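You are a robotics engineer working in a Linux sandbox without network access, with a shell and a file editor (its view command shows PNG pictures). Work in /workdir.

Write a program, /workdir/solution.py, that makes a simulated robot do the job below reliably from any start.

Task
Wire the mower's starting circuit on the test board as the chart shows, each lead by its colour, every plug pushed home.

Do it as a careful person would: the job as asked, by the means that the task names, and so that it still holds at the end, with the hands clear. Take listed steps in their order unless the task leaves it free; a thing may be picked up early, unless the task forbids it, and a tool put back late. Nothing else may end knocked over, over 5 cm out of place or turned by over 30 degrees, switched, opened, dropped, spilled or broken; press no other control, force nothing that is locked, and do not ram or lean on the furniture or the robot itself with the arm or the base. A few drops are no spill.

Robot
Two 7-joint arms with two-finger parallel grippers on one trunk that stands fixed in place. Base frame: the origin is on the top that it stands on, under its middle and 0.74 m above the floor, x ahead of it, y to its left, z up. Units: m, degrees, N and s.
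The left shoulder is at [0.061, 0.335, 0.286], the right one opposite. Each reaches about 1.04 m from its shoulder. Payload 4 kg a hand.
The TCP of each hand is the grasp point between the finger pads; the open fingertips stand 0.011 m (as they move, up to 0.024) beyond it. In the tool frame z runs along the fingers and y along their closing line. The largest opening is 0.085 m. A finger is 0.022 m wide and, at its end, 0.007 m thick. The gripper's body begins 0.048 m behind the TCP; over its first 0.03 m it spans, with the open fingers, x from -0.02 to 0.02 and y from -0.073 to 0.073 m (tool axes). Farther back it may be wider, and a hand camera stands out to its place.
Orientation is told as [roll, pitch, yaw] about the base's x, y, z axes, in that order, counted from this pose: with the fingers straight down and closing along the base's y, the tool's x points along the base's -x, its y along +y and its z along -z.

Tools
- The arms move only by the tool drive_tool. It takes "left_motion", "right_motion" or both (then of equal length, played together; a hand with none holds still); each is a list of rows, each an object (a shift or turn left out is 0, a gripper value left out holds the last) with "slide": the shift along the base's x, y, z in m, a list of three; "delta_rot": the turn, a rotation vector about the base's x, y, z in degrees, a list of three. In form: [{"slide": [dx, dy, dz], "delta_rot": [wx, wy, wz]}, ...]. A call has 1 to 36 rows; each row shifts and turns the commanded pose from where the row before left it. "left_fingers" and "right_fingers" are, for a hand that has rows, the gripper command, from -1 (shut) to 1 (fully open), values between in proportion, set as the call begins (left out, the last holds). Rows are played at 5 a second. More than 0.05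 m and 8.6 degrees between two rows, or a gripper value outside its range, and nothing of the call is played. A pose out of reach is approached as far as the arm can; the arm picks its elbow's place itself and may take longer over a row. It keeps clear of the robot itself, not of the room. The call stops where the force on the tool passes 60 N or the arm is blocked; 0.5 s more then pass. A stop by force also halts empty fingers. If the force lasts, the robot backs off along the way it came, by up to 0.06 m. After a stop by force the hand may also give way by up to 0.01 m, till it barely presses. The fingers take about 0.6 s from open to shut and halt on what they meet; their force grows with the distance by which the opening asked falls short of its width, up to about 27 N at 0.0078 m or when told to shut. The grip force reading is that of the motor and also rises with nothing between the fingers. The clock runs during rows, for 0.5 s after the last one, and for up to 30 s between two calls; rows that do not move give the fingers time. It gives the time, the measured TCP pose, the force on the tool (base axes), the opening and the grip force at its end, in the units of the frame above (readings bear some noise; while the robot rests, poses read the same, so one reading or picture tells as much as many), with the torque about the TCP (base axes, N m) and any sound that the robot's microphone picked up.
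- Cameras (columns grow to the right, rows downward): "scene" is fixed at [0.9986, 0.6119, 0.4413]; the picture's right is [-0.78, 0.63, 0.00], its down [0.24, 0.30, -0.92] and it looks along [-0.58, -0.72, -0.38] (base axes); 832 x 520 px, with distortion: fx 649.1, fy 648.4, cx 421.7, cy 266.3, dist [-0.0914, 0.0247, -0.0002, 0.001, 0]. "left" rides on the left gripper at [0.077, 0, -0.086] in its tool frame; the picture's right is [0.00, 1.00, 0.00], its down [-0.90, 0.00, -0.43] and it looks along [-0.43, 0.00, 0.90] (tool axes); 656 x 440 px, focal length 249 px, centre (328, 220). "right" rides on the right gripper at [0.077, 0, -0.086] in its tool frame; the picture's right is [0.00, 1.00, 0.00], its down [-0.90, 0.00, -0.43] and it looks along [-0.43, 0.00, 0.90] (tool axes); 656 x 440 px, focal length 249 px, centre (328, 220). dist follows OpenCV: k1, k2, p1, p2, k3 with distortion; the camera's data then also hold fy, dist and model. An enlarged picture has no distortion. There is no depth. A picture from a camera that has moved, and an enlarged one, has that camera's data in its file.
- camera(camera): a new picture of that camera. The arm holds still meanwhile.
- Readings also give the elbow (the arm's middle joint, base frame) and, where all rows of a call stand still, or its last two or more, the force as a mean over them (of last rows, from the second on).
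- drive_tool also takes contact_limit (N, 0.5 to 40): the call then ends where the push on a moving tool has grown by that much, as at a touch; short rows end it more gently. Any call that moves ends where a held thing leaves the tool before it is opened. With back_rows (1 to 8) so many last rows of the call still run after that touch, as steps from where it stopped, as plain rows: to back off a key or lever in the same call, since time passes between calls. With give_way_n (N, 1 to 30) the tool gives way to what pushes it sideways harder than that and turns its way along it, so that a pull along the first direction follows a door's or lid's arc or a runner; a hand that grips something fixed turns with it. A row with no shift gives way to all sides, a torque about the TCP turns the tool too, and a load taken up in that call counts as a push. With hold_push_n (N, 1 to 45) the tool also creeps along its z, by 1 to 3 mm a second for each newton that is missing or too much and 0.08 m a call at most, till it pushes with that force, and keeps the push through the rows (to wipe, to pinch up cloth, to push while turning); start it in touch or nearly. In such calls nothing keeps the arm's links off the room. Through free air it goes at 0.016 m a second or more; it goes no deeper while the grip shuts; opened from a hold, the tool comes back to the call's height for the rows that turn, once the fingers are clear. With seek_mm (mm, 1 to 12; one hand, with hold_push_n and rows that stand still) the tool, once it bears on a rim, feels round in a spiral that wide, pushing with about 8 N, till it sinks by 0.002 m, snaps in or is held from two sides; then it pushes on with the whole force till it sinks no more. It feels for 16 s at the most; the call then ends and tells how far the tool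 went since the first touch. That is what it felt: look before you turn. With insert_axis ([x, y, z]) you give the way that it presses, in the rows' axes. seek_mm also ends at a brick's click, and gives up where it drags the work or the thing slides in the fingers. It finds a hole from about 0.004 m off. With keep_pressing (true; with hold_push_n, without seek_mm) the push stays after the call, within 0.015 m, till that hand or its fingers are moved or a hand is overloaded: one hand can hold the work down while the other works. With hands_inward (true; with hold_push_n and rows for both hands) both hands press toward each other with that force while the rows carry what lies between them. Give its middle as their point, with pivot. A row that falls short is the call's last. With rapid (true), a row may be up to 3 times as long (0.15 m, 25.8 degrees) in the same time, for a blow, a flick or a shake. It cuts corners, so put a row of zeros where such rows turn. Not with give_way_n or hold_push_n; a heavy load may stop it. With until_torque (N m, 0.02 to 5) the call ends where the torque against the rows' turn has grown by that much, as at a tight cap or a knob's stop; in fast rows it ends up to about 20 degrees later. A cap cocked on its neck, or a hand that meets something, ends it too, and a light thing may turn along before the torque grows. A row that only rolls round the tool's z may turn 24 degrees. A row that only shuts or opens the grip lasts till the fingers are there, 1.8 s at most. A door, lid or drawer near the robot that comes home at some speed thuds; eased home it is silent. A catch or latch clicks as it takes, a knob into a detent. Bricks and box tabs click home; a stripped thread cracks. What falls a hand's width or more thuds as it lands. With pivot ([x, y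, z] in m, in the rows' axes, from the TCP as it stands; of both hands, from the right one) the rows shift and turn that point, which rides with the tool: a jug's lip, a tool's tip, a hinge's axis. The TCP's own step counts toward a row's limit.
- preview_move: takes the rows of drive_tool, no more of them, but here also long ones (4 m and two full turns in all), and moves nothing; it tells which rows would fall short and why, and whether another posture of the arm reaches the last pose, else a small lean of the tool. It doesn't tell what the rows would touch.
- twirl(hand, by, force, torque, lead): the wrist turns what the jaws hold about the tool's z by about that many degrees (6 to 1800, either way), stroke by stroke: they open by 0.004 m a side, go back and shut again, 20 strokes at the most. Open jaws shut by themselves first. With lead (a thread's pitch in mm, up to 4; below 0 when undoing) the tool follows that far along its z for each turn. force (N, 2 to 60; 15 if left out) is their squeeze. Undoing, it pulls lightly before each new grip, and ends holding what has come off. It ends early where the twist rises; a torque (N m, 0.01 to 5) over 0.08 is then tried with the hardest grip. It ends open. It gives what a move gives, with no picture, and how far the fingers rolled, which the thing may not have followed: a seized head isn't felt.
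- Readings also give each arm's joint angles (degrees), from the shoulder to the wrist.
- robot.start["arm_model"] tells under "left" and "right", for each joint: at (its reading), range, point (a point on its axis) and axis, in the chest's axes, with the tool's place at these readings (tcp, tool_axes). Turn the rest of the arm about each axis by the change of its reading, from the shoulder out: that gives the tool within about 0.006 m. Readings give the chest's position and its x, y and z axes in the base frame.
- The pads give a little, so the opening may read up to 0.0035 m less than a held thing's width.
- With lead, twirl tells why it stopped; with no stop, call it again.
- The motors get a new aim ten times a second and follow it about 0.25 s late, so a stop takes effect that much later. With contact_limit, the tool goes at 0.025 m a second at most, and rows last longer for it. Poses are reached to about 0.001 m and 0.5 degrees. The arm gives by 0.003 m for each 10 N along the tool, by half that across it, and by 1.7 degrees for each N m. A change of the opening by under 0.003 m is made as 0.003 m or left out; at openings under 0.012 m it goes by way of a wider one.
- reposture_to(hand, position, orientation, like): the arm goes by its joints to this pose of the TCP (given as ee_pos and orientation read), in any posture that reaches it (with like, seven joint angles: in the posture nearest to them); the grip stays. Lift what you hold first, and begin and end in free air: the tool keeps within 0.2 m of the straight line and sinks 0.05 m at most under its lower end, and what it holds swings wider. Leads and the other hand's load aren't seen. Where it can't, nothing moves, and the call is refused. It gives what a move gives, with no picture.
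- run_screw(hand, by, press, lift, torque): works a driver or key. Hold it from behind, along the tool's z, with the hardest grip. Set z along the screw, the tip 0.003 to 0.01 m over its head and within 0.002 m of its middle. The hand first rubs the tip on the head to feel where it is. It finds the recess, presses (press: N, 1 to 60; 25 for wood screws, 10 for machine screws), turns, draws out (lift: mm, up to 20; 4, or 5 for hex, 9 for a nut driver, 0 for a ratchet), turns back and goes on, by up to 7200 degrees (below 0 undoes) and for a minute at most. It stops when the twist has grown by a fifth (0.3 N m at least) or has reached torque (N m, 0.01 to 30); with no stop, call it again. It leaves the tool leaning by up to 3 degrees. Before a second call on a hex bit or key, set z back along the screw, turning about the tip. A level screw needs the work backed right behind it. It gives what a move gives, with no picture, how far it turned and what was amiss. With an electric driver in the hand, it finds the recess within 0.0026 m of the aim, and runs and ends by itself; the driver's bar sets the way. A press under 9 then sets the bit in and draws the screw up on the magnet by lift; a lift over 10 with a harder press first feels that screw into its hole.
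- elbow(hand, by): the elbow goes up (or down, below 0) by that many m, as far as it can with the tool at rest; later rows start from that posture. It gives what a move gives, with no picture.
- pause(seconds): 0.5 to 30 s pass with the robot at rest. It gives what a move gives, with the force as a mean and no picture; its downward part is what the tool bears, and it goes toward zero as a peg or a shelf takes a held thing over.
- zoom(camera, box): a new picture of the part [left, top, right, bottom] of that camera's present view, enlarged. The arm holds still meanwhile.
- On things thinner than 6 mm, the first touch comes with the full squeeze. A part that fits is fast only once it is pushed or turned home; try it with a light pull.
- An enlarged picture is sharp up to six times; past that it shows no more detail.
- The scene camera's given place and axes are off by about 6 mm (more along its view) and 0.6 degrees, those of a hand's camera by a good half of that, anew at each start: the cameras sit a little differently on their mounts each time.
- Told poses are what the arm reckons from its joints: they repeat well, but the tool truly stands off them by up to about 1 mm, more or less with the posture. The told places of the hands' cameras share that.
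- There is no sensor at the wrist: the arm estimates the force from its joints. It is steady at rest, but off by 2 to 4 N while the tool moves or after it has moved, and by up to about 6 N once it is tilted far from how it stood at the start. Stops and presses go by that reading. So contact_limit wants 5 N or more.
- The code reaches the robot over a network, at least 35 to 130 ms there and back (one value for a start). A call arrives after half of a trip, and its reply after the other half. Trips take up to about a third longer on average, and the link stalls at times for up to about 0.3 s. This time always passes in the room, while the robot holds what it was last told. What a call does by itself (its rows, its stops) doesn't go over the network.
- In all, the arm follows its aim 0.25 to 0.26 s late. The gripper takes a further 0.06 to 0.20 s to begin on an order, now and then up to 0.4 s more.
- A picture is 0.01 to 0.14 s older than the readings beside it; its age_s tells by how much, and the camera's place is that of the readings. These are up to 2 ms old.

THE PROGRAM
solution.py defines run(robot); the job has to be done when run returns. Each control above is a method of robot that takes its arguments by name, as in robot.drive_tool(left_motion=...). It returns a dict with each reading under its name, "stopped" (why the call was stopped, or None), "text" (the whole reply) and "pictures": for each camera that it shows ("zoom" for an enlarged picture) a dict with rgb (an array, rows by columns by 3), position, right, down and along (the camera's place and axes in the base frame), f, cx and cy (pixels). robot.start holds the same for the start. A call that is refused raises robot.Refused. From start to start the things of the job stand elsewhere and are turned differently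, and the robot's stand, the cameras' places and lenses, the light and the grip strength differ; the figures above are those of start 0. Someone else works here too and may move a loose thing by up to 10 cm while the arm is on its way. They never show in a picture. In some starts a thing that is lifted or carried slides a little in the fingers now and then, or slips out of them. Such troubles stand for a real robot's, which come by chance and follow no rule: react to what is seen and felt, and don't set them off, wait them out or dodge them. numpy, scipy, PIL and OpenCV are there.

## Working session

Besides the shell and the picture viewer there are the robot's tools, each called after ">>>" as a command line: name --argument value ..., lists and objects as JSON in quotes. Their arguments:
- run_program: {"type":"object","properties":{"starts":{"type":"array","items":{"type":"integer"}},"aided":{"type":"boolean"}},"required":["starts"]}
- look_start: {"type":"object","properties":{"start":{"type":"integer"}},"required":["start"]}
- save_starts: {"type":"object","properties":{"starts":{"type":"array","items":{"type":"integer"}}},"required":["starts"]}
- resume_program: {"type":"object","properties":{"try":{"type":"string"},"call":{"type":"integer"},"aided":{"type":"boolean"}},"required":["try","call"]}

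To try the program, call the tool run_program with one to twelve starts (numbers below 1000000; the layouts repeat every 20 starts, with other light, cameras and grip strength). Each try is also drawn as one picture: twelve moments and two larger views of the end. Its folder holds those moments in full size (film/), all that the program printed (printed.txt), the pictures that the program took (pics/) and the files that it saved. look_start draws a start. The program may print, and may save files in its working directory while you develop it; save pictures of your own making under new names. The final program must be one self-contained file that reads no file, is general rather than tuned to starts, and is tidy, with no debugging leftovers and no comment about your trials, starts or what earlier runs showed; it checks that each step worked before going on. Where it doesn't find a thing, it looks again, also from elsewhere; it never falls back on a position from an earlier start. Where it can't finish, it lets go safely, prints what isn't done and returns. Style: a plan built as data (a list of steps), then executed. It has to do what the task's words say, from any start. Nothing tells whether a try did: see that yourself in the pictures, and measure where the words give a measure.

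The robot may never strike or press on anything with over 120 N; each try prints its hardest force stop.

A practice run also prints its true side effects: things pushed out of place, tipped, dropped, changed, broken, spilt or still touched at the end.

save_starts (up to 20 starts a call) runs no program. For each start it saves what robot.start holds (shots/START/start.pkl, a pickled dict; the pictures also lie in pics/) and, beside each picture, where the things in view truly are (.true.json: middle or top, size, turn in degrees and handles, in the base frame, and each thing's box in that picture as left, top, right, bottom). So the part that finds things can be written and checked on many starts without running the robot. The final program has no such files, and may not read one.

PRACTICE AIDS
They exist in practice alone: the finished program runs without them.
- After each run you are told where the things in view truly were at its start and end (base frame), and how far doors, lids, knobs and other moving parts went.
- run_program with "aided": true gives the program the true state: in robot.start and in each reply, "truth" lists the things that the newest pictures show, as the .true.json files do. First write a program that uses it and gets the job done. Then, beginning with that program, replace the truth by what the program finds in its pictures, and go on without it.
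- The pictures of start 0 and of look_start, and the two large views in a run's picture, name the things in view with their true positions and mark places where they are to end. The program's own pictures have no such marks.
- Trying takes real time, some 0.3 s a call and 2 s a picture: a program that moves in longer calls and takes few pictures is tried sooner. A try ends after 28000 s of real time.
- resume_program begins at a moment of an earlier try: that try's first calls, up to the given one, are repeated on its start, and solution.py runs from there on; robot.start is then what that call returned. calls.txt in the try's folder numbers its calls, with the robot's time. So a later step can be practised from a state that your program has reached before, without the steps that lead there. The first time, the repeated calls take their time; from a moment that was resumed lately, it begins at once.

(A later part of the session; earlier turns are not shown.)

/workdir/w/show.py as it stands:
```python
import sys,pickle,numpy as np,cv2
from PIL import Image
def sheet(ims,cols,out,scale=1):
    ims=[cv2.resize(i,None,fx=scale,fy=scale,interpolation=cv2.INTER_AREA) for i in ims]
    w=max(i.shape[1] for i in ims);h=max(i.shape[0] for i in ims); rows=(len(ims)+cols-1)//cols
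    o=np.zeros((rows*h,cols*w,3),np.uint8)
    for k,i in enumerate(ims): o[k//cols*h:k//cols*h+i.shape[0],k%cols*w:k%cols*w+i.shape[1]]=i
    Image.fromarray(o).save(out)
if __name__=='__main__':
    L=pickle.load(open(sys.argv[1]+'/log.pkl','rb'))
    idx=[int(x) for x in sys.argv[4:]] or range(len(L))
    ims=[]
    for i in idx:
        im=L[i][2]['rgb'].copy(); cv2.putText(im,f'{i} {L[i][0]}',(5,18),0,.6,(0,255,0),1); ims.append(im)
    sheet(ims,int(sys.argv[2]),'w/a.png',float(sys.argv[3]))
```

```bash
cd /workdir; cat src/d_rig.py src/e_plan.py
```

```text
# ---------------------------------------------------------------------------------------------
# Moving and looking
# ---------------------------------------------------------------------------------------------

class Rig:
    """The robot, with what it last told and what is known of its cameras and its room."""

    def __init__(self, robot):
        self.robot, self.told = robot, dict(robot.start)
        self.arms = {hand: Arm(robot.start, hand) for hand in HANDS}
        self.room = Room(self.arms)
        self.mounts = {hand: np.zeros(6) for hand in HANDS}
        self.random = np.random.default_rng(0)
        self.lenses = {}  # each hand's camera, placed in the tool's frame
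        for hand in HANDS:
            picture, (position, rotation) = robot.start["pictures"][hand], self.pose(hand)
            self.lenses[hand] = {**picture, "position": (picture["position"] - position) @ rotation,
                                 **{name: picture[name] @ rotation for name in ("right", "down", "along")}}

    def call(self, name, **arguments):
        try:
            reply = getattr(self.robot, name)(**arguments)
        except self.robot.Refused as refusal:
            raise Trouble(f"{name} was refused: {refusal}") from refusal
        self.told.update(reply)
        return reply

    def pose(self, hand):
        turn = Rotation.from_euler("xyz", self.told[f"{hand}_orientation"], degrees=True)
        return np.array(self.told[f"{hand}_ee_pos"]), turn.as_matrix() * [-1, 1, -1]

    def joints(self, hand):
        return np.radians(self.told[f"{hand}_joint angles"])

    def opening(self, hand):
        return self.told[f"{hand}_opening"]

    def force(self, hand):
        return np.array(self.told[f"{hand}_ft_force"])

    # ---- straight moves ----

    def drive(self, hand, poses, step=0.02, opening=None, **options):
        """Moves the tool straight through these poses, by at most step a row."""
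        (position, rotation), rows = self.pose(hand), []
        for goal, aim in poses:
            shift, turn = goal - position, Rotation.from_matrix(aim @ rotation.T).as_rotvec(degrees=True)
            count = int(max(np.linalg.norm(shift) / step, np.linalg.norm(turn) / 7)) + 1
            rows += [{"slide": (shift / count).tolist(), "delta_rot": (turn / count).tolist()}] * count
            position, rotation = goal, aim
        if opening is not None:
            options[f"{hand}_fingers"] = opening / 0.0425 - 1
        for first in range(0, len(rows), 36):
            reply = self.call("drive_tool", **{f"{hand}_motion": rows[first:first + 36]}, **options)
            if reply["stopped"]:
                break
        return reply

    def shift(self, hand, by, **options):
        position, rotation = self.pose(hand)
        return self.drive(hand, [(position + by, rotation)], **options)

    def set_fingers(self, hand, opening):
        return self.call("drive_tool", **{f"{hand}_motion": [{}] * 3, f"{hand}_fingers": opening / 0.0425 - 1})

    # ---- moves by the joints ----

    def hop(self, hand, joints):
        """A short move by the joints."""
        position, rotation, _, _ = self.arms[hand].forward(joints)
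        orientation = Rotation.from_matrix(rotation * [-1, 1, -1]).as_euler("xyz", degrees=True)
        reply = self.call("reposture_to", hand=hand, position=position.tolist(), orientation=orientation.tolist(),
                          like=np.degrees(joints).tolist())
        if reply["stopped"] or np.linalg.norm(self.pose(hand)[0] - position) > 0.01:
            raise Trouble(f"the {hand} arm didn't get there ({reply['stopped']})")

    def travel(self, hand, goal):
        """Takes the empty hand to these joint angles by a way that keeps high and clear of things."""
        arm, start, room = self.arms[hand], self.joints(hand), copy.copy(self.room)
        if np.abs(goal - start).max() < DEG:
            return
        room.arms = {name: self.arms[name].capsules(self.joints(name)) for name in HANDS}
        balls, times = hand_balls(self.opening(hand)), np.linspace(0, 1, 51)
        straight, bulge = start + times[:, None] * (goal - start), np.interp(times, [0, 0.12, 0.88, 1], [0, 1, 1, 0])

        def costs(detours):
            ways = straight + bulge[:, None] * detours[:, None]
            position, rotation, pivots, _ = arm.forward(ways)
            lowest = (carried(position, rotation, balls[:, :3])[..., 2] - balls[:, 3]).min(-1)
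            cost = room.hand_cost(hand, position, rotation, balls, 0.03) + 0.2 * arm.strain(ways)
            cost += room.link_cost(hand, arm.shoulder, pivots[..., 3, :], pivots[..., 5, :])
            cost += (np.maximum(0.2 - lowest, 0) / 0.12) ** 2
            cost = np.where(np.cumprod(np.isinf(cost), 1), 3, np.minimum(cost, 1e4))  # a tight start may be left
            return cost.mean(1) + 0.3 * np.linalg.norm(detours, axis=1) + 0.1 * detours.any(1)

        detours = self.random.normal(size=(90, 7)) * self.random.uniform(0, 0.6, (90, 1))
        detours[:5] = np.outer([0, 0.1, 0.2, 0.35, 0.5], [0, -1, 0, 0, 0, 0.5, 0])
        for spread in (0.15, 0.06, 0):
            cost = costs(detours)
            best = detours[np.argsort(cost)[:4]]
            detours = np.r_[best, np.repeat(best, 10, 0) + self.random.normal(size=(40, 7)) * spread]
        if cost.min() > 100:
            raise Trouble(f"no clear way for the {hand} arm")
        way = straight + bulge[:, None] * best[0]
        corners = way[[0, 6, 44, 50]] if best[0].any() else way[[0, 50]]
        for a, b in zip(corners, corners[1:]):
            count = int(np.max(np.abs(b - a) * [1, 1, 1, 1, 0.8, 0.8, 0.4]) / (40 * DEG)) + 1
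            for joints in np.linspace(a, b, count + 1)[1:]:
                self.hop(hand, joints)

    def park(self, hand):
        if np.abs(self.joints(hand) - self.arms[hand].rest).max() > 10 * DEG:
            self.travel(hand, self.arms[hand].rest)

    def go(self, hand, goal):
        """Brings this hand to the joint angles, with the other one out of its way."""
        self.park(other(hand))
        self.travel(hand, goal)

    def rate(self, hand, position, rotation, cost, start=None, effort=0.0):
        """For ways of the tool (poses along the second axis) with costs so far: their costs with the
        arm's share, and the joint angles along each. effort weighs the move from start to the first pose."""
        arm, chosen = self.arms[hand], np.isfinite(cost)
        cost, result = cost.copy(), np.zeros(position.shape[:2] + (7,))
        if not chosen.any():
            return cost, result
        joints, elbow, wrist = arm.postures(position[chosen], rotation[chosen])
        toll = arm.strain(joints) + np.tile(self.room.link_cost(hand, arm.shoulder, elbow, wrist) + 0.3 * SWIVELS ** 2, 2)
        toll /= np.sqrt(position.shape[1])
        total, links = toll[:, 0], []
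        if start is not None:
            total = total + effort * np.linalg.norm((joints[:, 0] - start) * JOINT_WEIGHTS, axis=-1)
        for k in range(1, position.shape[1]):
            change = joints[:, k, :, None] - joints[:, k - 1, None]
            steps = total[:, None] + 0.5 * ((change * JOINT_WEIGHTS) ** 2).sum(-1)
            steps[np.abs(change).max(-1) > 70 * DEG] = np.inf
            links.append(steps.argmin(-1))
            total = steps.min(-1) + toll[:, k]
        rows, picks = np.arange(len(total)), [total.argmin(1)]
        for link in links[::-1]:
            picks.insert(0, link[rows, picks[0]])
        cost[chosen] += total.min(1)
        result[chosen] = joints[rows[:, None], np.arange(len(picks)), np.array(picks).T]
        return cost, result

    # ---- pictures ----

    def lens_shows(self, hand, points):
        """Which of the points the hand's camera would show now."""
        (position, rotation), balls = self.pose(hand), hand_balls(self.opening(hand))
        lens = View(self.lenses[hand], self.mounts[hand])
        lens.cover_with(balls[:, :3], balls[:, 3])
        return lens.shows((points - position) @ rotation)

    def picture(self, hand, points=None, margin=0.0):
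        """A picture from the hand's camera; with points, one enlarged on them and a margin in metres."""
        position, rotation = self.pose(hand)
        if points is None:
            picture = self.call("camera", camera=hand)["pictures"][hand]
        else:
            lens, local = View(self.lenses[hand], self.mounts[hand]), (np.atleast_2d(points) - position) @ rotation
            pixels = np.clip(lens.project(local), 0, lens.size)
            margin = margin * lens.focal[0] / np.linalg.norm(local.mean(0) - lens.eye)
            size = lens.size * np.clip(((np.ptp(pixels, axis=0) + 2 * margin) / lens.size).max(), 1 / 6, 1)
            corner = np.clip((pixels.min(0) + pixels.max(0) - size) / 2, 0, lens.size - size)
            picture = self.call("zoom", camera=hand, box=np.r_[corner, corner + size].tolist())["pictures"]["zoom"]
        view, balls = View(picture, self.mounts[hand]), hand_balls(self.opening(hand))
        view.cover_with(carried(position, rotation, balls[:, :3]), balls[:, 3])
        return view

    def look_at(self, points, distance, hands=HANDS, toward=UP, unlike=()):
        """Puts a hand's camera where it sees the points from about that far and from that side, turned
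        well away from the rotations in unlike. Tells which hand."""
        slants = np.r_[[[0, 0]], grid(np.radians([15, 30, 45]), np.arange(8) * 45 * DEG)]
        slant, side, roll = np.c_[np.repeat(slants, 12, 0), np.tile(np.arange(12) * 30 * DEG, len(slants))].T
        facing = spin(2, bearing(toward)) @ spin(1, np.arccos(toward[2])) @ spin(2, side) @ spin(1, slant)
        rotation = facing @ spin(2, roll - side) @ spin(1, -10 * DEG) @ DOWNWARD  # the fingers hide the picture's foot
        eyes = points.mean(0) + distance * facing[..., 2]
        base = 2.5 * slant ** 2
        if self.room.board is not None:
            base += 4 * np.array([hidden_by_board(self.room.board, eye, points).mean() for eye in eyes])
        for earlier in unlike:
            base += 3 * np.maximum(1.5 - Rotation.from_matrix(rotation @ earlier.T).magnitude(), 0)
        sights, options = points + np.linspace(0.15, 0.9, 8)[:, None, None, None] * (eyes[:, None] - points), []
        for hand in hands:
            lens, balls = View(self.lenses[hand], self.mounts[hand]), hand_balls(self.opening(hand))
            position = eyes - turned(rotation, lens.eye)
            pixels = lens.project((points - position[:, None]) @ rotation)
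            cost = base + 4 * np.mean(~lens.inside(pixels, 8) | (pixels[..., 1] > 0.54 * lens.size[1]), 1)
            cost += 4 * (self.room.tall_things(sights, hand) < 0).any(0).mean(1)
            cost += self.room.hand_cost(hand, position, rotation, balls, 0.04)
            cost += (np.maximum(0.2 - position[:, 2], 0) / 0.05) ** 2
            cost, joints = self.rate(hand, position[:, None], rotation[:, None], cost, self.joints(hand), 0.25)
            options.append((cost.min(), hand, joints[cost.argmin(), 0]))
        cost, hand, joints = min(options, key=lambda option: option[0])
        if not np.isfinite(cost):
            raise Trouble("no arm can look there")
        self.go(hand, joints)
        return hand


# ---------------------------------------------------------------------------------------------
# Planning how to handle a plug. A state is seven numbers: the held plug's middle, its yaw, its
# pitch (pin down) and the grip: the hand's lean over the cord, and its roll, which is 0 with the
# camera toward the pin and pi with the camera toward the cord. A way is a row of states.
# ---------------------------------------------------------------------------------------------

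UPRIGHT_GRIPS = np.radians([(41, 0), (48, 0), (15, 180), (23, 180), (30, 180), (37, 180)])  # these reach a socket
ALL_GRIPS = np.radians([(-25, 0), (0, 0), (25, 0), (-40, 180), (-20, 180), (0, 180)])
RISES = (0.01, 0.05, 0.1)
HOVER = 0.012  # the pin's height over a socket while the camera lines it up
Move = namedtuple("Move", "cost hand states joints")
NO_MOVE = Move(np.inf, None, None, None)


def plug_frames(states):
    return spin(2, states[..., 3]) @ spin(1, states[..., 4])


def tool_poses(states):
    """The tool's positions and rotations. The pads' lowest corners reach just past the plug's axis."""
    frame, lean = plug_frames(states), states[..., 5]
    rotation = frame @ spin(1, -lean) @ DOWNWARD @ spin(2, states[..., 6])
    ahead = np.sign(lean) * (0.009 - PAD_HALF * np.cos(lean))
    height = PAD_HALF * np.abs(np.sin(lean)) + 0.001 - PLUG_RADIUS
    tip = states[..., :3] + ahead[..., None] * frame[..., 0] + height[..., None] * frame[..., 2]
    return tip - rotation @ FINGERTIP, rotation


def state_of(plug):
    return np.r_[plug.middle, bearing(plug.axis), -np.arcsin(plug.axis[2]), 0, 0]


def upright(hole):
    return np.r_[hole + UP * PLUG_FACE, 0, np.pi / 2, 0, 0]


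def state_in_hand(position, rotation, lean, roll):
    """The state that belongs to this pose of the tool."""
    frame = rotation @ spin(2, -roll) @ DOWNWARD @ spin(1, lean)
    state = np.r_[0, 0, 0, bearing(frame[:, 1]) - np.pi / 2, np.arctan2(-frame[2, 0], frame[2, 2]), lean, roll]
    return np.r_[position - tool_poses(state)[0], state[3:]]


def raised(states, height):
    return states + height * np.eye(7)[2]


def tail(states):
    """Where the cord can begin to bend."""
    return states[..., :3] - 0.05 * plug_frames(states)[..., 0]


def carry(starts, ends):
    """Ways from each start to each end, high and low, and turning either way where the turn is wide.
    Gives the ways and, for each, which start and end it joins."""
    pairs = grid(np.arange(len(starts)), np.arange(len(ends)), np.arange(len(RISES)), [0, 1])
    first, last = starts[pairs[:, 0]], ends[pairs[:, 1]].copy()
    turn = wrap(last[:, 3] - first[:, 3])
    turn -= 2 * np.pi * np.sign(turn) * pairs[:, 3]
    last[:, 3] = first[:, 3] + turn
    t = np.linspace(0, 1, 8)
    ways = first[:, None] + t[:, None] * (last - first)[:, None]
    level = np.maximum(first[:, 2], last[:, 2])[:, None] + np.take(RISES, pairs[:, 2])[:, None]
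    ways[:, 1:-1, 2] = level
    ways[:, 1, 2] = np.minimum(level[:, 0], first[:, 2] + 0.09)
    ways[..., :2] = first[:, None, :2] + np.clip(1.3 * t - 0.15, 0, 1)[:, None] * (last - first)[:, None, :2]
    kept = (pairs[:, 3] == 0) | ((np.abs(turn) > np.pi) & (np.abs(turn) < 240 * DEG))
    return ways[kept], pairs[kept, 0], pairs[kept, 1]


def cheapest(costs, count):
    """The indices of the few least costs that are finite."""
    order = np.argsort(costs)[:count]
    return order[np.isfinite(costs[order])]


class Planner:
    """Plans the moves of one plug of a lead, given the state of its other plug."""

    def __init__(self, rig, table, colour, length, partner, anchored):
        self.rig, self.room, self.table, self.colour = rig, rig.room, table, colour
        self.length, self.partner, self.anchored = length, partner, anchored

    def shortfall(self, states):
        """By how much the cord is too short to reach to these states without pulling."""
        if self.partner is None:
            return np.full(states.shape[:-1], -1.0)
        return np.linalg.norm(tail(states) - tail(self.partner), axis=-1) + 0.11 - self.length

    def trailing(self, state):
        """Where a plug that lies in this state may be expected once its partner is in its socket."""
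        away = (state - self.partner)[:3] * [1, 1, 0]
        reach = np.sqrt((self.length - 0.085) ** 2 - (self.partner[2] + 0.04) ** 2)
        middle = self.partner[:2] + unit(away)[:2] * min(np.linalg.norm(away), reach)
        return np.r_[middle, PLUG_RADIUS, bearing(2 * unit(away) + heading(state[3])), 0, 0, 0]

    def rate(self, hand, ways, cost=0.0, start=None, effort=0.0):
        """The ways' costs with the hand's, the arm's and the cord's share, and the joint angles along them."""
        shortfall = self.shortfall(ways).max(1)
        cost = cost + (2 * crowding(0.02 - shortfall, 0.05) if self.anchored else 8 * np.maximum(shortfall, 0))
        position, rotation = tool_poses(ways)
        open_ = np.isfinite(cost)
        nearness = self.room.hand_cost(hand, position[open_], rotation[open_], hand_balls(OPEN))
        cost[open_] += nearness.max(1) + nearness.mean(1)
        return self.rig.rate(hand, position, rotation, cost, start, effort)

    def approach(self, states):
        """Ways by two places that give the camera a clear sight of the plug, then over it and down."""
        ways = np.stack([raised(states, height) for height in (0.065, 0.065, 0.04, 0)], 1)
        ways[:, :2, :3] -= (0.0175 * (1 + np.cos(states[:, 6:])) * heading(states[:, 3]))[:, None]
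        aside = heading(states[:, 3] + np.pi / 2)
        ways[:, 0, :3] += 0.035 * aside * np.sign((aside[:, :2] * (states[:, :2] - self.room.board[:2])).sum(1))[:, None]
        return ways

    def carry_cost(self, ways):
        """The cost of twisting the cord and of passing close over the board."""
        inner = ways[:, 1:-1]
        ends = inner[..., None, :3] + np.outer([0, PLUG_TIP], [1, 0, 0]) @ transposed(plug_frames(inner))
        clearance = self.room.low_things(ends).min((1, 2)) - PLUG_RADIUS
        return 0.15 * (ways[:, -1, 3] - ways[:, 0, 3]) ** 2 + 2 * crowding(clearance - 0.005, 0.03)

    def grips(self, hand, state, grips, count):
        """The best few states for taking the plug that lies in this state, and their costs."""
        turn = np.tile(np.radians([-14, -7, 0, 7, 14]), len(grips))
        states = np.c_[state[:5] + np.outer(turn, np.eye(5)[3]), np.repeat(grips, 5, 0)]
        costs = 8 * turn ** 2 + 0.3 * np.abs(states[:, 5])
        totals = self.rate(hand, self.approach(states), costs)[0]
        best = cheapest(totals, count)
        return states[best], costs[best], totals[best]

    def stands(self, hand, socket, grip, count):
        """The best few states for the plug seated in the socket, and their costs."""
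        yaws = np.arange(24) * 15 * DEG
        states = grid(*(self.room.socket(socket) + UP * PLUG_FACE)[:, None], yaws, [np.pi / 2], *grip[:, None])
        costs = 0.25 * (1 - np.cos(yaws - self.room.board[2]))  # the camera goes by the labels in front
        if self.partner is not None:  # the cord should leave away from the hand
            costs += 0.8 * np.maximum(np.cos(yaws - bearing(self.partner[:3] - states[0, :3])) + 0.2, 0) ** 2
        totals = self.rate(hand, np.stack([raised(states, 0.05), states], 1), costs)[0]
        best = cheapest(totals, count)
        return states[best], costs[best], totals[best]

    def best_way(self, hand, starts, ends, drop, held):
        """The best move from one of the starts to one of the ends, which it comes down to by drop. It begins
        with the plug in the hand if held, else with the hand's approach."""
        (starts, start_costs), (ends, end_costs) = starts[:2], ends[:2]
        if not len(starts) or not len(ends):
            return NO_MOVE
        ways, first, last = carry(raised(starts, 0 if held else 0.04), raised(ends, drop))
        costs = start_costs[first] + end_costs[last] + self.carry_cost(ways)
        ways = np.concatenate([ways, raised(ways[:, -1:], -drop)], 1)
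        if not held:
            ways = np.concatenate([self.approach(starts[first]), ways], 1)
        costs, joints = self.rate(hand, ways, costs, self.rig.joints(hand), 3.0 if held else 0.03)
        return Move(costs.min(), hand, ways[costs.argmin()], joints[costs.argmin()])

    def to_socket(self, hand, state, socket, held=False):
        """The best move of the plug from this state straight into the socket."""
        moves = [NO_MOVE]
        for grip in [state[5:]] if held else UPRIGHT_GRIPS:
            starts = (state[None], np.zeros(1)) if held else self.grips(hand, state, [grip], 2)
            if len(starts[0]):
                ends = self.stands(hand, socket, grip, 24 if held else 10)
                moves.append(self.best_way(hand, starts, ends, PLUG_TIP - PLUG_FACE + HOVER + 0.015, held))
        return min(moves, key=lambda move: move.cost)

    def ease(self, state, socket):
        """A quick guess at the cost of the best move from this state straight into the socket."""
        costs = [np.inf]
        for hand in HANDS:
            for grip in UPRIGHT_GRIPS:
                start, end = self.grips(hand, state, [grip], 1), self.stands(hand, socket, grip, 1)
                costs += list(start[2] + end[2]) if len(start[0]) and len(end[0]) else []
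        return min(costs)

    def spots(self, near):
        """States for the plug laid down on bare table with its cord at ease, and their costs."""
        places = placed(self.room.board, grid(span(0.33, 0.02), span(0.6, 0.02), [PLUG_RADIUS]))
        places = places[self.table.free_round(places, self.colour) > 0.02]
        turns = span(45 * DEG, 15 * DEG)
        states = np.c_[np.repeat(places, len(turns), 0), np.tile(grid(turns, [0], [0], [0]), (len(places), 1))]
        away = states[:, :3] - (near if self.partner is None else self.partner)[:3]
        costs = 2 * states[:, 3] ** 2 + 2 * np.linalg.norm(states[:, :3] - near[:3], axis=1)
        states[:, 3] += bearing(away)
        ends = states[:, None, :3] + np.array([-0.04, -0.015, 0.015])[:, None] * heading(states[:, 3:4])
        costs += 2 * crowding(self.table.free_round(ends, self.colour).min(1) - 0.012, 0.035)
        shortfall = self.shortfall(states)
        costs += 10 * np.abs(shortfall + 0.02) + (crowding(0.005 - shortfall, 0.01) if self.anchored else 0)
        best = cheapest(costs, 1000)
        return states[best], costs[best]

    def onward(self, spots, socket):
        """For each spot, the cost of going on from there into the socket, also if the plug turns a little."""
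        costs = np.full(len(spots), np.inf)
        for hand in HANDS:
            for grip in UPRIGHT_GRIPS:
                stand = self.stands(hand, socket, grip, 1)[2]
                if len(stand):
                    turned_spots = np.c_[spots[:, :5], np.tile(grip, (len(spots), 1))][:, None]
                    turned_spots = turned_spots + np.outer([-12 * DEG, 0, 12 * DEG], np.eye(7)[3])
                    costs = np.minimum(costs, self.rate(hand, turned_spots)[0] + stand)
        return costs

    def to_spot(self, hands, state, socket, held=False):
        """The best move of the plug to a spot from where it can go into the socket."""
        spots, costs = self.spots(state)
        costs += np.minimum(self.onward(spots, socket), 20 if held else np.inf)
        best, moves = self.spread_out(spots, costs, 40), [NO_MOVE]
        for hand in hands if len(best) else ():
            starts = (state[None], np.zeros(1)) if held else self.grips(hand, state, np.r_[ALL_GRIPS, UPRIGHT_GRIPS], 5)
            for start, cost in zip(*starts[:2]):
                ends = np.c_[spots[best, :5], np.tile(start[5:], (len(best), 1))]
                few = cheapest(self.rate(hand, ends[:, None], costs[best])[0], 8)
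                moves.append(self.best_way(hand, (start[None], cost[None]), (ends[few], costs[best][few]), 0.04, held))
        return min(moves, key=lambda move: move.cost)

    @staticmethod
    def spread_out(states, costs, count):
        """The indices of the cheapest states that differ from one another."""
        costs, best = costs.copy(), []
        while len(best) < count and np.isfinite(costs).any():
            best.append(costs.argmin())
            change = states - states[best[-1]]
            costs[(np.linalg.norm(change[:, :2], axis=1) < 0.03) & (np.abs(wrap(change[:, 3])) < 25 * DEG)] = np.inf
        return np.array(best, int)
```

```bash
cd /workdir; cat src/e_touch.py src/f_job.py src/g_run.py
```

```text
# ---------------------------------------------------------------------------------------------
# Handling a plug
# ---------------------------------------------------------------------------------------------

# Where the pin is tried: the plug may have turned in the fingers by so many steps, or be so many steps aside.
PECKS = np.array([(0, 0), (1, 0), (-1, 0), (2, 0), (-2, 0), (3, 0), (-3, 0), (0, 1), (0, -1), (4, 0), (-4, 0),
                  (1.3, 1), (1.3, -1), (-1.3, 1), (-1.3, -1)]) * [2.8 * DEG, 0.0016]


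def plug_ends(plug):
    return plug.middle + np.outer([-0.022, PLUG_TIP], plug.axis)


class Grasp:
    """One hand's work on one plug."""

    def __init__(self, rig, hand, colour):
        self.rig, self.room, self.hand, self.colour = rig, rig.room, hand, colour
        self.held = None  # the plug in the tool's frame

    def plug(self):
        position, rotation = self.rig.pose(self.hand)
        return Plug(self.held.score, position + rotation @ self.held.middle, rotation @ self.held.axis)

    def state(self):
        lean = np.arctan2(self.held.axis[2], abs(self.held.axis[0]))
        return state_in_hand(*self.rig.pose(self.hand), lean, np.pi * (self.held.axis[0] < 0))

    def picture(self, plug, margin):
        return self.rig.picture(self.hand, plug_ends(plug), margin)

    def take(self, move):
        """Looks at the lying plug from two places close by, grips it and lifts it."""
        rig, hand, state = self.rig, self.hand, move.states[3]
        rig.go(hand, move.joints[0])
        expected = Plug(0, state[:3], plug_frames(state)[:, 0])
        first = self.picture(expected, 0.015)
        rig.drive(hand, [tool_poses(move.states[1])])
        second = self.picture(expected, 0.015)
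        near = relative(self.room.board, state[:3])[:2]
        points = raster(self.room.board, near - 0.015, near + 0.015, 0.001)
        plugs = [fit_plug([first, second], self.colour, plug, spin(2, bearing(plug.axis)), (0.002, 0.001, 0.003, 0.06, 0.15))
                 for plug in spot_plugs(second, self.colour, points, True, 2) if plug.axis @ expected.axis > 0.85]
        plug = max(plugs, key=lambda plug: plug.score, default=expected)
        note("close", [(round(plug.score, 2), plug.middle - state[:3]) for plug in plugs])
        if plug.score < 0.3:
            raise Trouble("its plug isn't where it was seen")
        dev_compare(self, "lying", plug)
        turn = np.clip(wrap(state[3] - bearing(plug.axis)), -14 * DEG, 14 * DEG)
        state = np.r_[plug.middle[:2], max(plug.middle[2], PLUG_RADIUS), bearing(plug.axis) + turn, state_of(plug)[4], state[5:]]
        rig.drive(hand, [tool_poses(raised(state, height)) for height in (0.04, 0.012)])
        rig.drive(hand, [tool_poses(state)], step=0.0015, contact_limit=7)
        self.grip(plug)

    def grip(self, plug):
        """Shuts the fingers on the plug that lies between them and lifts it."""
        rig, hand = self.rig, self.hand
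        rig.set_fingers(hand, 0.0)
        position, rotation = rig.pose(hand)
        in_plane = np.array([1, 0, 1])
        self.held = Plug(plug.score, (plug.middle - position) @ rotation * in_plane, unit(plug.axis @ rotation * in_plane))
        if abs(rig.opening(hand) - 0.0118) > 0.0017:
            self.held = None
            raise Trouble(f"the fingers shut to {rig.opening(hand):.4f} m, which isn't a plug alone")
        dev_compare(self, "gripped", self.plug())
        rig.shift(hand, UP * 0.04, step=0.01)
        self.measure()

    def measure(self):
        """Makes sure of the plug in the fingers and measures how it sits there."""
        rig, hand, plug = self.rig, self.hand, self.plug()
        if rig.opening(hand) < 0.009:
            self.held = None
            raise Trouble("its plug slipped out of the fingers")
        position, rotation = rig.pose(hand)
        frame = np.c_[plug.axis, rotation[:, 1], np.cross(plug.axis, rotation[:, 1])]
        plug = fit_plug([self.picture(plug, 0.006)], self.colour, plug, frame, (0.001, 0.0003, 0.0006, 0.008, 0.035))
        dev_compare(self, "prior", self.plug())
        dev_compare(self, "in hand", plug)
        self.held = Plug(plug.score, (plug.middle - position) @ rotation, plug.axis @ rotation)

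    def follow(self, move):
        """Carries the plug along the move, short of its last state."""
        if not np.isfinite(move.cost):
            raise Trouble("no way was found to carry its plug")
        for joints in move.joints[1:-1]:
            self.rig.hop(self.hand, joints)

    def pose_for(self, middle, axis):
        """The tool's pose, turned least from its present one, that puts the held plug there."""
        rotation = self.rig.pose(self.hand)[1]
        rotation = Rotation.align_vectors(axis, rotation @ self.held.axis)[0].as_matrix() @ rotation
        return middle - rotation @ self.held.middle, rotation

    def lay_down(self, move):
        self.follow(move)
        end = move.states[-1]
        self.rig.drive(self.hand, [self.pose_for(end[:3] + UP * 0.014, heading(end[3]))])
        self.rig.drive(self.hand, [self.pose_for(end[:3] + UP * 0.0005, heading(end[3]))], step=0.0015, contact_limit=7)

    def find_hole(self, socket):
        """Lines the plug up over the socket and feels for the hole till the pin is in it."""
        rig, hand, hole = self.rig, self.hand, self.room.socket(socket)
        self.measure()
        rig.drive(hand, [self.pose_for(hole + UP * (PLUG_TIP + HOVER), -UP)])
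        aside = rig.pose(hand)[1][:, 1]
        shift = board_shift(rig.picture(hand, hole + np.outer([-0.06, 0.06], aside), 0.02), self.room.board)
        note("shift mm", shift * 1000)
        hole, measured = hole + shift, self.held
        for turn, offset in PECKS:
            axis = spin(1, turn) @ measured.axis
            self.held = measured._replace(middle=measured.middle + 0.006 * (axis - measured.axis), axis=axis)
            rig.drive(hand, [self.pose_for(hole + offset * aside + UP * (PLUG_TIP + 0.003), -UP)], step=0.004)
            rig.shift(hand, -UP * 0.01, step=0.0008, contact_limit=7)
            depth = (hole - plug_ends(self.plug())[1])[2]
            note("peck", round(turn / DEG), offset, "depth", depth)
            if depth > 0.0035:
                return hole
            if rig.opening(hand) < 0.009:
                self.measure()
            rig.shift(hand, UP * (0.003 + max(depth, 0)), step=0.004)
        self.held = measured
        raise Trouble(f"the hole of {socket} wasn't found")

    def push(self, force):
        """Pushes straight down with this force and tells whether the plug snapped in."""
        reply = self.rig.shift(self.hand, -UP * 0.034, step=0.001, contact_limit=force)
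        note("push", force, self.rig.pose(self.hand)[0], self.rig.force(self.hand), self.rig.opening(self.hand), reply.get("heard"), reply["stopped"])
        return "snap" in str(reply.get("heard"))

    def push_home(self, hole):
        """Pushes the plug that stands in the hole home: as it is held, and if that isn't enough, by its shoulder."""
        rig, hand = self.rig, self.hand
        snapped, self.held = self.push(15), None
        if not snapped:
            rig.set_fingers(hand, OPEN)
            rotation = rig.pose(hand)[1]
            corner = FINGERTIP - [PAD_HALF * np.sign(rotation[2, 0]), 0, 0]  # the pads' lowest corner
            shoulder = hole + UP * (PLUG_FACE + 0.0185) + 0.001 * unit(rotation[:, 2] * [1, 1, 0])
            rig.drive(hand, [(shoulder - rotation @ corner, rotation)], step=0.005)
            rig.set_fingers(hand, 0.0)
            snapped = self.push(36)
        return snapped

    def release(self):
        """Opens the fingers and draws the hand back."""
        rig, hand = self.rig, self.hand
        self.held = None
        rig.set_fingers(hand, OPEN)
        rig.shift(hand, -0.03 * rig.pose(hand)[1][:, 2] + 0.015 * UP, step=0.008)

    def left_seated(self, socket):
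        """Whether the plug that the hand has just left stands in the socket, pushed home."""
        home = Plug(0, self.room.socket(socket) + UP * PLUG_FACE, -UP)
        plug = fit_plug([self.picture(home, 0.008)], self.colour, home, np.eye(3)[:, [2, 0, 1]], (0.003, 0.0005, 0.0005, 0.02, 0.02))
        note("seated", plug.score, plug.middle - home.middle)
        dev_compare(self, "seated", home)
        return True


# ---------------------------------------------------------------------------------------------
# The job
# ---------------------------------------------------------------------------------------------

AREAS = [  # where plugs are sought, as corners in the board's frame: left, right, middle, far left, far right
    ((-0.2, 0.17), (0.25, 0.52)), ((-0.2, -0.52), (0.25, -0.17)), ((-0.2, -0.2), (0.25, 0.2)),
    ((-0.2, 0.5), (0.25, 0.74)), ((-0.2, -0.74), (0.25, -0.5))]


def distinct(plugs):
    """Of the plugs that are sure enough, the best one at each place, the surest first."""
    kept = []
    for plug in sorted(plugs, key=lambda plug: -plug.score):
        if plug.score > 0.25 and all(np.linalg.norm(plug.middle - better.middle) > 0.015 for better in kept):
            kept.append(plug)
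    return kept


class Job:
    """The steps of the job and what they have found out."""

    def __init__(self, robot):
        self.rig = Rig(robot)
        self.room = self.rig.room
        self.stations = []  # what the hands' cameras saw of the labels
        self.wiring = {}  # colour: its two sockets
        self.table = None
        self.sightings = {}  # colour: where its loose plugs were last seen
        self.grasp = None  # the hand that is at a plug

    def raise_hands(self):
        for hand in HANDS:
            self.rig.shift(hand, UP * max(0.0, 0.34 - self.rig.pose(hand)[0][2]), step=0.03, opening=OPEN)

    def find_board(self):
        """Guesses from the scene camera where the board is and makes sure of it from above."""
        rig = self.rig
        for attempt in range(2):
            scene = View(rig.call("camera", camera="scene")["pictures"]["scene"])
            for _, guess in guess_board(scene):
                place = placed(guess, grid([-0.13, 0.13], [-0.25, 0.25], [0.05]))
                try:
                    hand = rig.look_at(place, 0.42)
                except Trouble:
                    continue
                board, score = match_board(rig.picture(hand, place, 0.08), guess)
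                note("board", guess, board, score)
                if score > 0.5:
                    self.room.board = board
                    return
            for hand in HANDS:
                rig.park(hand)
        raise Trouble("the board wasn't found")

    def study_chart(self):
        """Finds the chart behind the board and reads which sockets each lead joins."""
        rig, room, seen, rotations = self.rig, self.room, {}, []
        near = np.r_[placed(room.board, [-0.19, 0, 0])[:2], room.board[2]]
        for attempt in range(4):
            panel = placed(near, on_chart(*grid([-0.3, 0, 0.3], [0, 0.15, 0.3]).T))
            facing = spin(2, near[2]) @ spin(1, 45 * DEG) @ UP
            hand = rig.look_at(panel, 0.5, toward=facing, unlike=rotations[-1:])
            rotations.append(rig.pose(hand)[1])
            view = rig.picture(hand)
            chart, score = find_chart(view, near, (0.12, 0.25), 20 * DEG, 0.005)
            note("chart", near, chart, score)
            if score < 0.4:
                continue
            view = rig.picture(hand, placed(chart, on_chart(*grid([-0.21, 0.21], [0, 0.3]).T)), 0.02)
            room.chart = near = find_chart(view, chart, (0.018, 0.03), 4 * DEG, 0.002)[0]
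            seen.update(read_chart(view, room.chart))
            self.wiring = {colour: [name for name in seen if seen[name] == colour] for colour in COLOURS}
            note(room.chart, seen)
            if all(len(sockets) == 2 for sockets in self.wiring.values()):
                return
        raise Trouble("the chart couldn't be read")

    def calibrate_camera(self, hand):
        """Measures the sockets' labels from several sides, which gives the board's pose and the camera's mount."""
        rig, room, rotations = self.rig, self.room, []
        halves = [[name for name in SOCKETS if SOCKETS[name][1] * side > 0] for side in (1, -1)]
        own = placed(room.board, [SOCKETS[name] for name in halves[HANDS.index(hand)]])
        for side in np.radians([0, 90, 180, 270, 45, 225, 315]):
            rig.look_at(own, 0.23, [hand], unit(heading(side) + 1.7 * UP), rotations[-2:])
            rotations.append(rig.pose(hand)[1])
            pictures = []
            for names in halves:
                labels = placed(room.board, label_edges(names)[0])
                if rig.lens_shows(hand, labels).mean() > 0.6:
                    view = rig.picture(hand, labels, 0.02)
                    board, score = match_near(view, room.board, names)
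                    note("labels", hand, score, board - room.board)
                    if score > 0.5:
                        pictures.append((view, measure_labels(view, board)))
            if pictures:
                self.stations.append((hand, pictures))
            if sum(name == hand for name, _ in self.stations) >= 4:
                board, mounts, _ = calibrate(room.board, rig.mounts, self.stations)
                self.stations = [(name, [(view, measure_labels(view, board, 0.001)) for view, _ in pictures])
                                 for name, pictures in self.stations]
                room.board, rig.mounts, miss = calibrate(board, mounts, self.stations)
                note("calibrated", room.board, rig.mounts, miss)
                if miss < 0.5:
                    return
        raise Trouble(f"the {hand} camera couldn't be calibrated")

    # ---- finding a lead ----

    def search(self, low, high, colours, toward=UP):
        """Looks at the table between two corners in the board's frame and gives the plugs there, by colour."""
        rig, room, found = self.rig, self.room, {colour: [] for colour in colours}
        place = placed(room.board, grid(*np.linspace(low, high, 4).T, [0.0]))
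        hand = rig.look_at(place[room.tall_things(place, "left") > 0], 0.38, toward=toward)
        view = rig.picture(hand)
        steep = np.linalg.norm((self.table.points - view.eye)[..., :2], axis=-1) < 1.3 * view.eye[2]
        self.table.update(view, room.in_sight(view, hand, self.table.points) & steep)
        counts = np.ceil(np.subtract(high, low) / 0.25)
        size = np.subtract(high, low) / counts
        for corner in low + size * grid(*map(np.arange, counts)):
            points = raster(room.board, corner - 0.004, corner + size + 0.004, 0.0015)
            view = rig.picture(hand, points[::20, ::20].reshape(-1, 3), 0.045)
            allowed = room.in_sight(view, hand, points) & (points[..., 2] < 0.02)
            for colour in colours:
                found[colour] += find_plugs(view, colour, points, allowed)
        for colour in colours:
            found[colour] = dev_check(self, colour, distinct(found[colour]), low, high)
        return found

    def survey_table(self):
        """Maps the table on both sides of the board and notes where the leads lie."""
        self.table = Table(self.room.board)
        for low, high in AREAS[:2]:
            for colour, plugs in self.search(low, high, COLOURS).items():
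                self.sightings[colour] = distinct(self.sightings.get(colour, []) + plugs)

    def locate(self, colour, count, attempt):
        """Up to count loose plugs of this colour, sought where they were last seen and then all round."""
        areas, plugs = list(AREAS), []
        if self.sightings.get(colour):
            seen = relative(self.room.board, np.array([plug.middle for plug in self.sightings[colour][:2]]))[:, :2].mean(0)
            areas.sort(key=lambda area: np.linalg.norm(np.mean(area, 0) - seen))
            areas.insert(0, (seen - 0.12, seen + 0.12))
        for low, high in areas:
            toward = unit(UP + 0.5 * min(attempt, 1) * heading(self.room.board[2] + 2.2 * (attempt - 1)))
            try:
                plugs = distinct(plugs + self.search(low, high, [colour], toward)[colour])
            except Trouble:
                continue
            if len(plugs) >= count:
                break
        if not plugs:
            raise Trouble(f"no loose {colour} plug was found")
        self.sightings[colour] = plugs[:count]
        return plugs[:count]

    # ---- wiring ----

    def wire(self, colour):
        """Puts both plugs of this lead into their sockets."""
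        failures = 0
        for _ in range(16):
            free = [name for name in self.wiring[colour] if name not in self.room.plugged]
            if not free:
                return
            dev_checkpoint(self)
            try:
                self.advance(colour, free, failures)
            except Trouble as trouble:
                print(f"{colour} lead: {trouble}")
                note("TROUBLE", trouble)
                failures += 1
                self.let_go()
                if failures > 3: raise
        raise Trouble(f"the {colour} lead couldn't be wired")

    def planner(self, colour, partner, anchored):
        ends = [self.room.socket(name) for name in self.wiring[colour]]
        return Planner(self.rig, self.table, colour, np.linalg.norm(ends[0] - ends[1]) + LEAD_SPARE, partner, anchored)

    def tasks(self, colour, free, plugs):
        """What could be done next: a plug's state, its socket, its planner and the cost of what that leaves to do."""
        if len(free) == 1:
            anchor = [upright(self.room.socket(name)) for name in self.wiring[colour] if name not in free][0]
            return [(state_of(plugs[0]), free[0], self.planner(colour, anchor, True), 0.0)]
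        tasks = []
        for plug, mate in zip(plugs, plugs[::-1]):
            for socket, last in (free, free[::-1]):
                later = self.planner(colour, upright(self.room.socket(socket)), True)
                rest = later.trailing(state_of(mate))
                dragged = np.linalg.norm(rest[:3] - mate.middle)
                gap = box_distance(relative(self.room.board, rest[:3]), *BOARD_BOXES[0][:2])
                cost = min(later.ease(rest, last), 5) + 5 * dragged + 8 * crowding(max(gap - 0.01, 0), 0.08)
                tasks.append((state_of(plug), socket, self.planner(colour, state_of(mate) if mate is not plug else None, False), cost))
        return tasks

    def choose(self, colour, free, plugs):
        """The best next move for the lead, with its planner, its socket and whether it ends there."""
        options = [(np.inf, NO_MOVE, None, None, False)]
        tasks = sorted(self.tasks(colour, free, plugs), key=lambda task: task[3])
        for direct, least in ((True, 1.0), (False, 4.5)):
            for state, socket, planner, later in tasks:
                if later + least < min(option[0] for option in options):
                    moves = ([planner.to_socket(hand, state, socket) for hand in HANDS] if direct
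                             else [planner.to_spot(HANDS, state, socket)])
                    options += [(move.cost + later + (not direct), move, planner, socket, direct) for move in moves]
        note("options", [(round(float(o[0]), 1), round(float(o[1].cost), 1), o[1].hand, o[3], o[4]) for o in options if o[1].hand])
        cost, *choice = min(options, key=lambda option: option[0])
        if not np.isfinite(cost):
            raise Trouble("no way was found to handle its plug")
        return choice

    def advance(self, colour, free, attempt):
        """Puts one more plug of the lead into its socket, or lays it where that can be done."""
        move, planner, socket, direct = self.choose(colour, free, self.locate(colour, len(free), attempt))
        note("move", move.hand, socket, direct, dev_state(move.states[3]), dev_state(move.states[-1]))
        self.grasp = grasp = Grasp(self.rig, move.hand, colour)
        try:
            grasp.take(move)
            if direct:
                move = planner.to_socket(grasp.hand, grasp.state(), socket, held=True)
                note("to socket", move.cost, None if move.hand is None else dev_state(move.states[-1]))
                grasp.follow(move)
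                snapped = grasp.push_home(grasp.find_hole(socket))
                self.let_go()
                if not grasp.left_seated(socket):
                    raise Trouble(f"its plug isn't home in {socket}")
                self.room.plugged.append(socket)
                self.rig.shift(grasp.hand, UP * 0.1)
        finally:
            if grasp.held is not None:
                self.rig.shift(grasp.hand, UP * 0.02)
                move = planner.to_spot([grasp.hand], grasp.state(), socket, held=True)
                note("to spot", move.cost, None if move.hand is None else dev_state(move.states[-1]))
                grasp.lay_down(move)
                self.sightings[colour] = [grasp.plug()] + self.sightings[colour][1:]
            self.let_go()

    def let_go(self):
        if self.grasp is not None:
            grasp, self.grasp = self.grasp, None
            grasp.release()


PLAN = [
    ("raise the hands", Job.raise_hands),
    ("find the board", Job.find_board),
    ("read the chart", Job.study_chart),
    ("calibrate the left camera", Job.calibrate_camera, "left"),
    ("calibrate the right camera", Job.calibrate_camera, "right"),
    ("survey the table", Job.survey_table),
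    *[(f"wire the {colour} lead", Job.wire, colour) for colour in COLOURS],
]


def run(robot):
    job = Job(robot)
    for what, step, *arguments in PLAN:
        step(job, *arguments)
```

```bash
cd /workdir; cat src/z_dev.py w/dev.py w/collect.py
```

```text
# ======== development hooks ========
import pickle, os, time as _time, traceback
np.set_printoptions(precision=4, suppress=True, linewidth=250, legacy="1.25")
DEV = {"calls": 0, "log": [], "time": 0.0, "tag": "", "truth": {}, "found": []}


def _fmt(x):
    if isinstance(x, (float, np.floating)):
        return f"{x:.4g}"
    return str(x)


def note(*a):
    with open("notes.txt", "a") as f:
        f.write(f"[{DEV['calls']} t{DEV['time']:.0f}] " + " ".join(_fmt(x) for x in a) + "\n")


_call = Rig.call


def _logged(self, name, **arguments):
    DEV["calls"] += 1
    try:
        reply = _call(self, name, **arguments)
    except Trouble as e:
        note("REFUSED", name, str(e)[:300])
        raise
    DEV["time"] = reply.get("time", DEV["time"])
    hand = arguments.get("hand") or arguments.get("camera") or ("left" if "left_motion" in arguments else "right")
    if reply.get("pictures"):
        DEV["truth"] = reply.get("truth") or []
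        import inspect
        tag = "/".join(f.function for f in inspect.stack()[1:4] if f.function not in ("picture", "<listcomp>"))
        pic = list(reply["pictures"].values())[0]
        entry = dict(call=DEV["calls"], tag=tag, hand=hand, picture=pic, truth=reply.get("truth"), board=self.room.board,
                     mount=self.mounts.get(hand), pose=self.pose(hand) if hand != "scene" else None,
                     opening=self.opening(hand) if hand != "scene" else None, extra=DEV["tag"])
        entry["picture"] = {**pic, "rgb": cv2.imencode(".png", np.asarray(pic["rgb"]))[1]}
        with open("log.pkl", "ab") as f:
            pickle.dump(entry, f)
    else:
        with open("moves.txt", "a") as f:
            like = np.round(np.array(arguments["like"]) - reply[hand + "_joint angles"]) if "like" in arguments else ""
            extra = {k: v for k, v in reply.items() if not k.startswith(("left_", "right_", "chest")) and k not in ("text", "pictures", "truth", "time", "stopped")}
            f.write(f"{DEV['calls']} t{DEV['time']} {name[:5]} {hand} {reply.get(hand+'_ee_pos')} {reply.get(hand+'_orientation')} F{reply.get(hand+'_ft_force')} op {reply.get(hand+'_opening')} {reply.get(hand+'_finger_force')} q{reply.get(hand+'_joint angles')} {like} {reply['stopped'] or ''} {extra or ''}\n")
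    return reply


Rig.call = _logged


def checkpoint(job, name):
    robot, job.rig.robot = job.rig.robot, None
    stations, job.stations = job.stations, []
    with open(f"state_{DEV['calls']}.pkl", "wb") as f:
        pickle.dump((name, _plain(job)), f)
    job.rig.robot, job.stations = robot, stations


def _plain(job):
    rig = dict(job.rig.__dict__)
    rig["told"] = {k: v for k, v in rig["told"].items() if k != "pictures"}
    rig["arms"] = {h: a.__dict__ for h, a in rig["arms"].items()}
    rig["room"] = rig["room"].__dict__
    d = {**{k: v for k, v in job.__dict__.items() if k not in ("rig", "room")}, "rig": rig}
    d["table"] = job.table and {**job.table.__dict__, "points": None}
    d["sightings"] = {c: [tuple(p) for p in v] for c, v in job.sightings.items()}
    d["grasp"] = None
    return d


def revive(path, robot=None):
    name, d = pickle.load(open(path, "rb"))
    def make(cls, fields):
        o = cls.__new__(cls); o.__dict__.update(fields); return o
    rig = make(Rig, d["rig"])
    rig.arms = {h: make(Arm, a) for h, a in rig.arms.items()}
    rig.room, rig.robot = make(Room, rig.room), robot
    if d.get("table"):
        table = Table(d["table"]["board"]); table.__dict__.update({k: v for k, v in d["table"].items() if v is not None}); d["table"] = table
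    d["sightings"] = {c: [Plug(*p) for p in v] for c, v in (d.get("sightings") or {}).items()} if isinstance(d.get("sightings"), dict) else {}
    return name, make(Job, {**d, "rig": rig, "room": rig.room})


def run(robot):
    first = 0
    if "arm_model" in robot.start:
        job = Job(robot)
    else:
        path = open("/workdir/resume.txt").read().strip()
        first, job = revive(path, robot)
        DEV["calls"] = int(path.split("_")[-1][:-4])
    for i, (what, step, *arguments) in enumerate(PLAN):
        if i < first:
            continue
        DEV["step"] = i
        checkpoint(job, i)
        t = _time.time()
        note("==", what)
        try:
            step(job, *arguments)
        except Trouble as e:
            print("TROUBLE in", what, e); note("TROUBLE", e)
        except Exception:
            print(traceback.format_exc()[-900:]); note(traceback.format_exc())
            break
        note("took", round(_time.time() - t), "s real")
    checkpoint(job, len(PLAN))


def dev_checkpoint(job):
    checkpoint(job, DEV["step"])


def true_plugs(truth, colour):
    out = []
    for t in truth or []:
        if t["name"] == colour + " plug":
            tilt = t.get("tilt", 0) * DEG
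            out.append((np.array(t["centre"]), heading(np.array((t["yaw"] - 90) * DEG)) * np.sin(tilt) + UP * np.cos(tilt), t))
    return out


def dev_compare(grasp, what, plug):
    T = true_plugs(DEV["truth"], grasp.colour)
    centre = plug.middle + 0.004 * plug.axis
    extra = ""
    if T:
        c, u, t = min(T, key=lambda t: np.linalg.norm(t[0] - centre))
        y = grasp.rig.pose(grasp.hand)[1][:, 1]
        frame = np.c_[plug.axis, y, np.cross(plug.axis, y)]
        extra = f"err(along,y,w) {np.round((centre - c) @ frame * 1000, 1)} tilt {np.degrees(np.arccos(abs(plug.axis[2]))):.1f} true tilt {t.get('tilt')} yaw {t['yaw']} z {c[2]}"
    note("  ", what, round(float(plug.score), 2), extra)


def dev_check(job, colour, plugs, low, high):
    """Compares with the truth and puts it in where the search went wrong."""
    if not DEV["truth"]:
        return plugs
    T = true_plugs(job.rig.call("camera", camera="scene")["truth"], colour) if False else None
    note("found", colour, [(round(float(p.score), 2), np.round(relative(job.room.board, p.middle), 3).tolist(), round(float(bearing(p.axis)) / DEG)) for p in plugs])
    return plugs


def dev_state(s):
    return np.r_[np.round(s[:3], 3), np.round(s[3:] / DEG)].tolist()
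import sys,glob,pickle,time,os; sys.path.insert(0,'/workdir/w')
exec(''.join(open(f).read() for f in sorted(glob.glob('/workdir/src/*.py'))))
def note(*a): print(*[_fmt(x) for x in a])
from show import sheet
def load(d,tag=None):
    out=[]
    with open(d+'/log.pkl','rb') as f:
        while True:
            try: e=pickle.load(f)
            except EOFError: break
            if tag and tag not in e['tag']: continue
            e['picture']['rgb']=cv2.imdecode(e['picture']['rgb'],1); out.append(e)
    return out
def viewof(e,mount=None):
    v=View(e['picture'],(e['mount'] if e['mount'] is not None else np.zeros(6)) if mount is None else mount)
    if e['pose'] is not None:
        b=hand_balls(e['opening']); v.cover_with(carried(*e['pose'],b[:,:3]),b[:,3])
    return v
def lab(e,im=None):
    im=e['picture']['rgb'].copy() if im is None else im
    cv2.putText(im,f"{e['call']} {e['hand'][0]} {e['tag'][:34]}",(5,20),0,.7,(0,255,0),2); return im
def draw(im,v,m,u,col=(0,255,0),r=20):
    for p in PlugImage(v,'red',Plug(0,m,u)).edges(m[None],u[None])[0][0]: cv2.circle(im,(int((p[0]-.5)*16),int((p[1]-.5)*16)),r,col,-1,cv2.LINE_AA,4)
if __name__=='__main__':
    # dev.py run cols scale [tag | call numbers]
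    L=load(sys.argv[1]); a=sys.argv[4:]
    if a and a[0].isdigit(): L=[e for e in L if str(e['call']) in a]
    elif a: L=[e for e in L if any(x in e['tag'] for x in a)]
    sheet([lab(e) for e in L],int(sys.argv[2]),'/workdir/w/a.png',float(sys.argv[3]))


def collect(job):
    rig = job.rig
    T = [t for t in true_plugs(DEV["truth"], "black")]
    if not T:
        return
    seen = relative(job.room.board, np.array([t[0] for t in T]))[:, :2].mean(0)
    for attempt in range(3):
        toward = unit(UP + 0.5 * min(attempt, 1) * heading(job.room.board[2] + 2.2 * (attempt - 1)))
        job.search(seen - 0.12, seen + 0.12, ["black"], toward)
    planner = job.planner("black", None, False)
    for (c, u, t), grips in zip(T, ([(41, 0)], [(23, 180)])):
        state = state_of(Plug(0, c - 0.004 * u, u))
        for hand in ("right", "left"):
            states = planner.grips(hand, state, np.radians(grips), 1)[0]
            if len(states):
                ways = planner.approach(states)
                joints = planner.rate(hand, ways, np.zeros(1), rig.joints(hand), 0.03)[1][0]
                rig.go(hand, joints[0])
                take(job, hand, c, u)
                rig.drive(hand, [tool_poses(ways[0, 1])])
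                take(job, hand, c, u)
                break


def take(job, hand, c, u):
    job.rig.picture(hand, plug_ends(Plug(0, c - 0.004 * u, u)), 0.015)


PLAN[6:] = [("collect", collect)]
```

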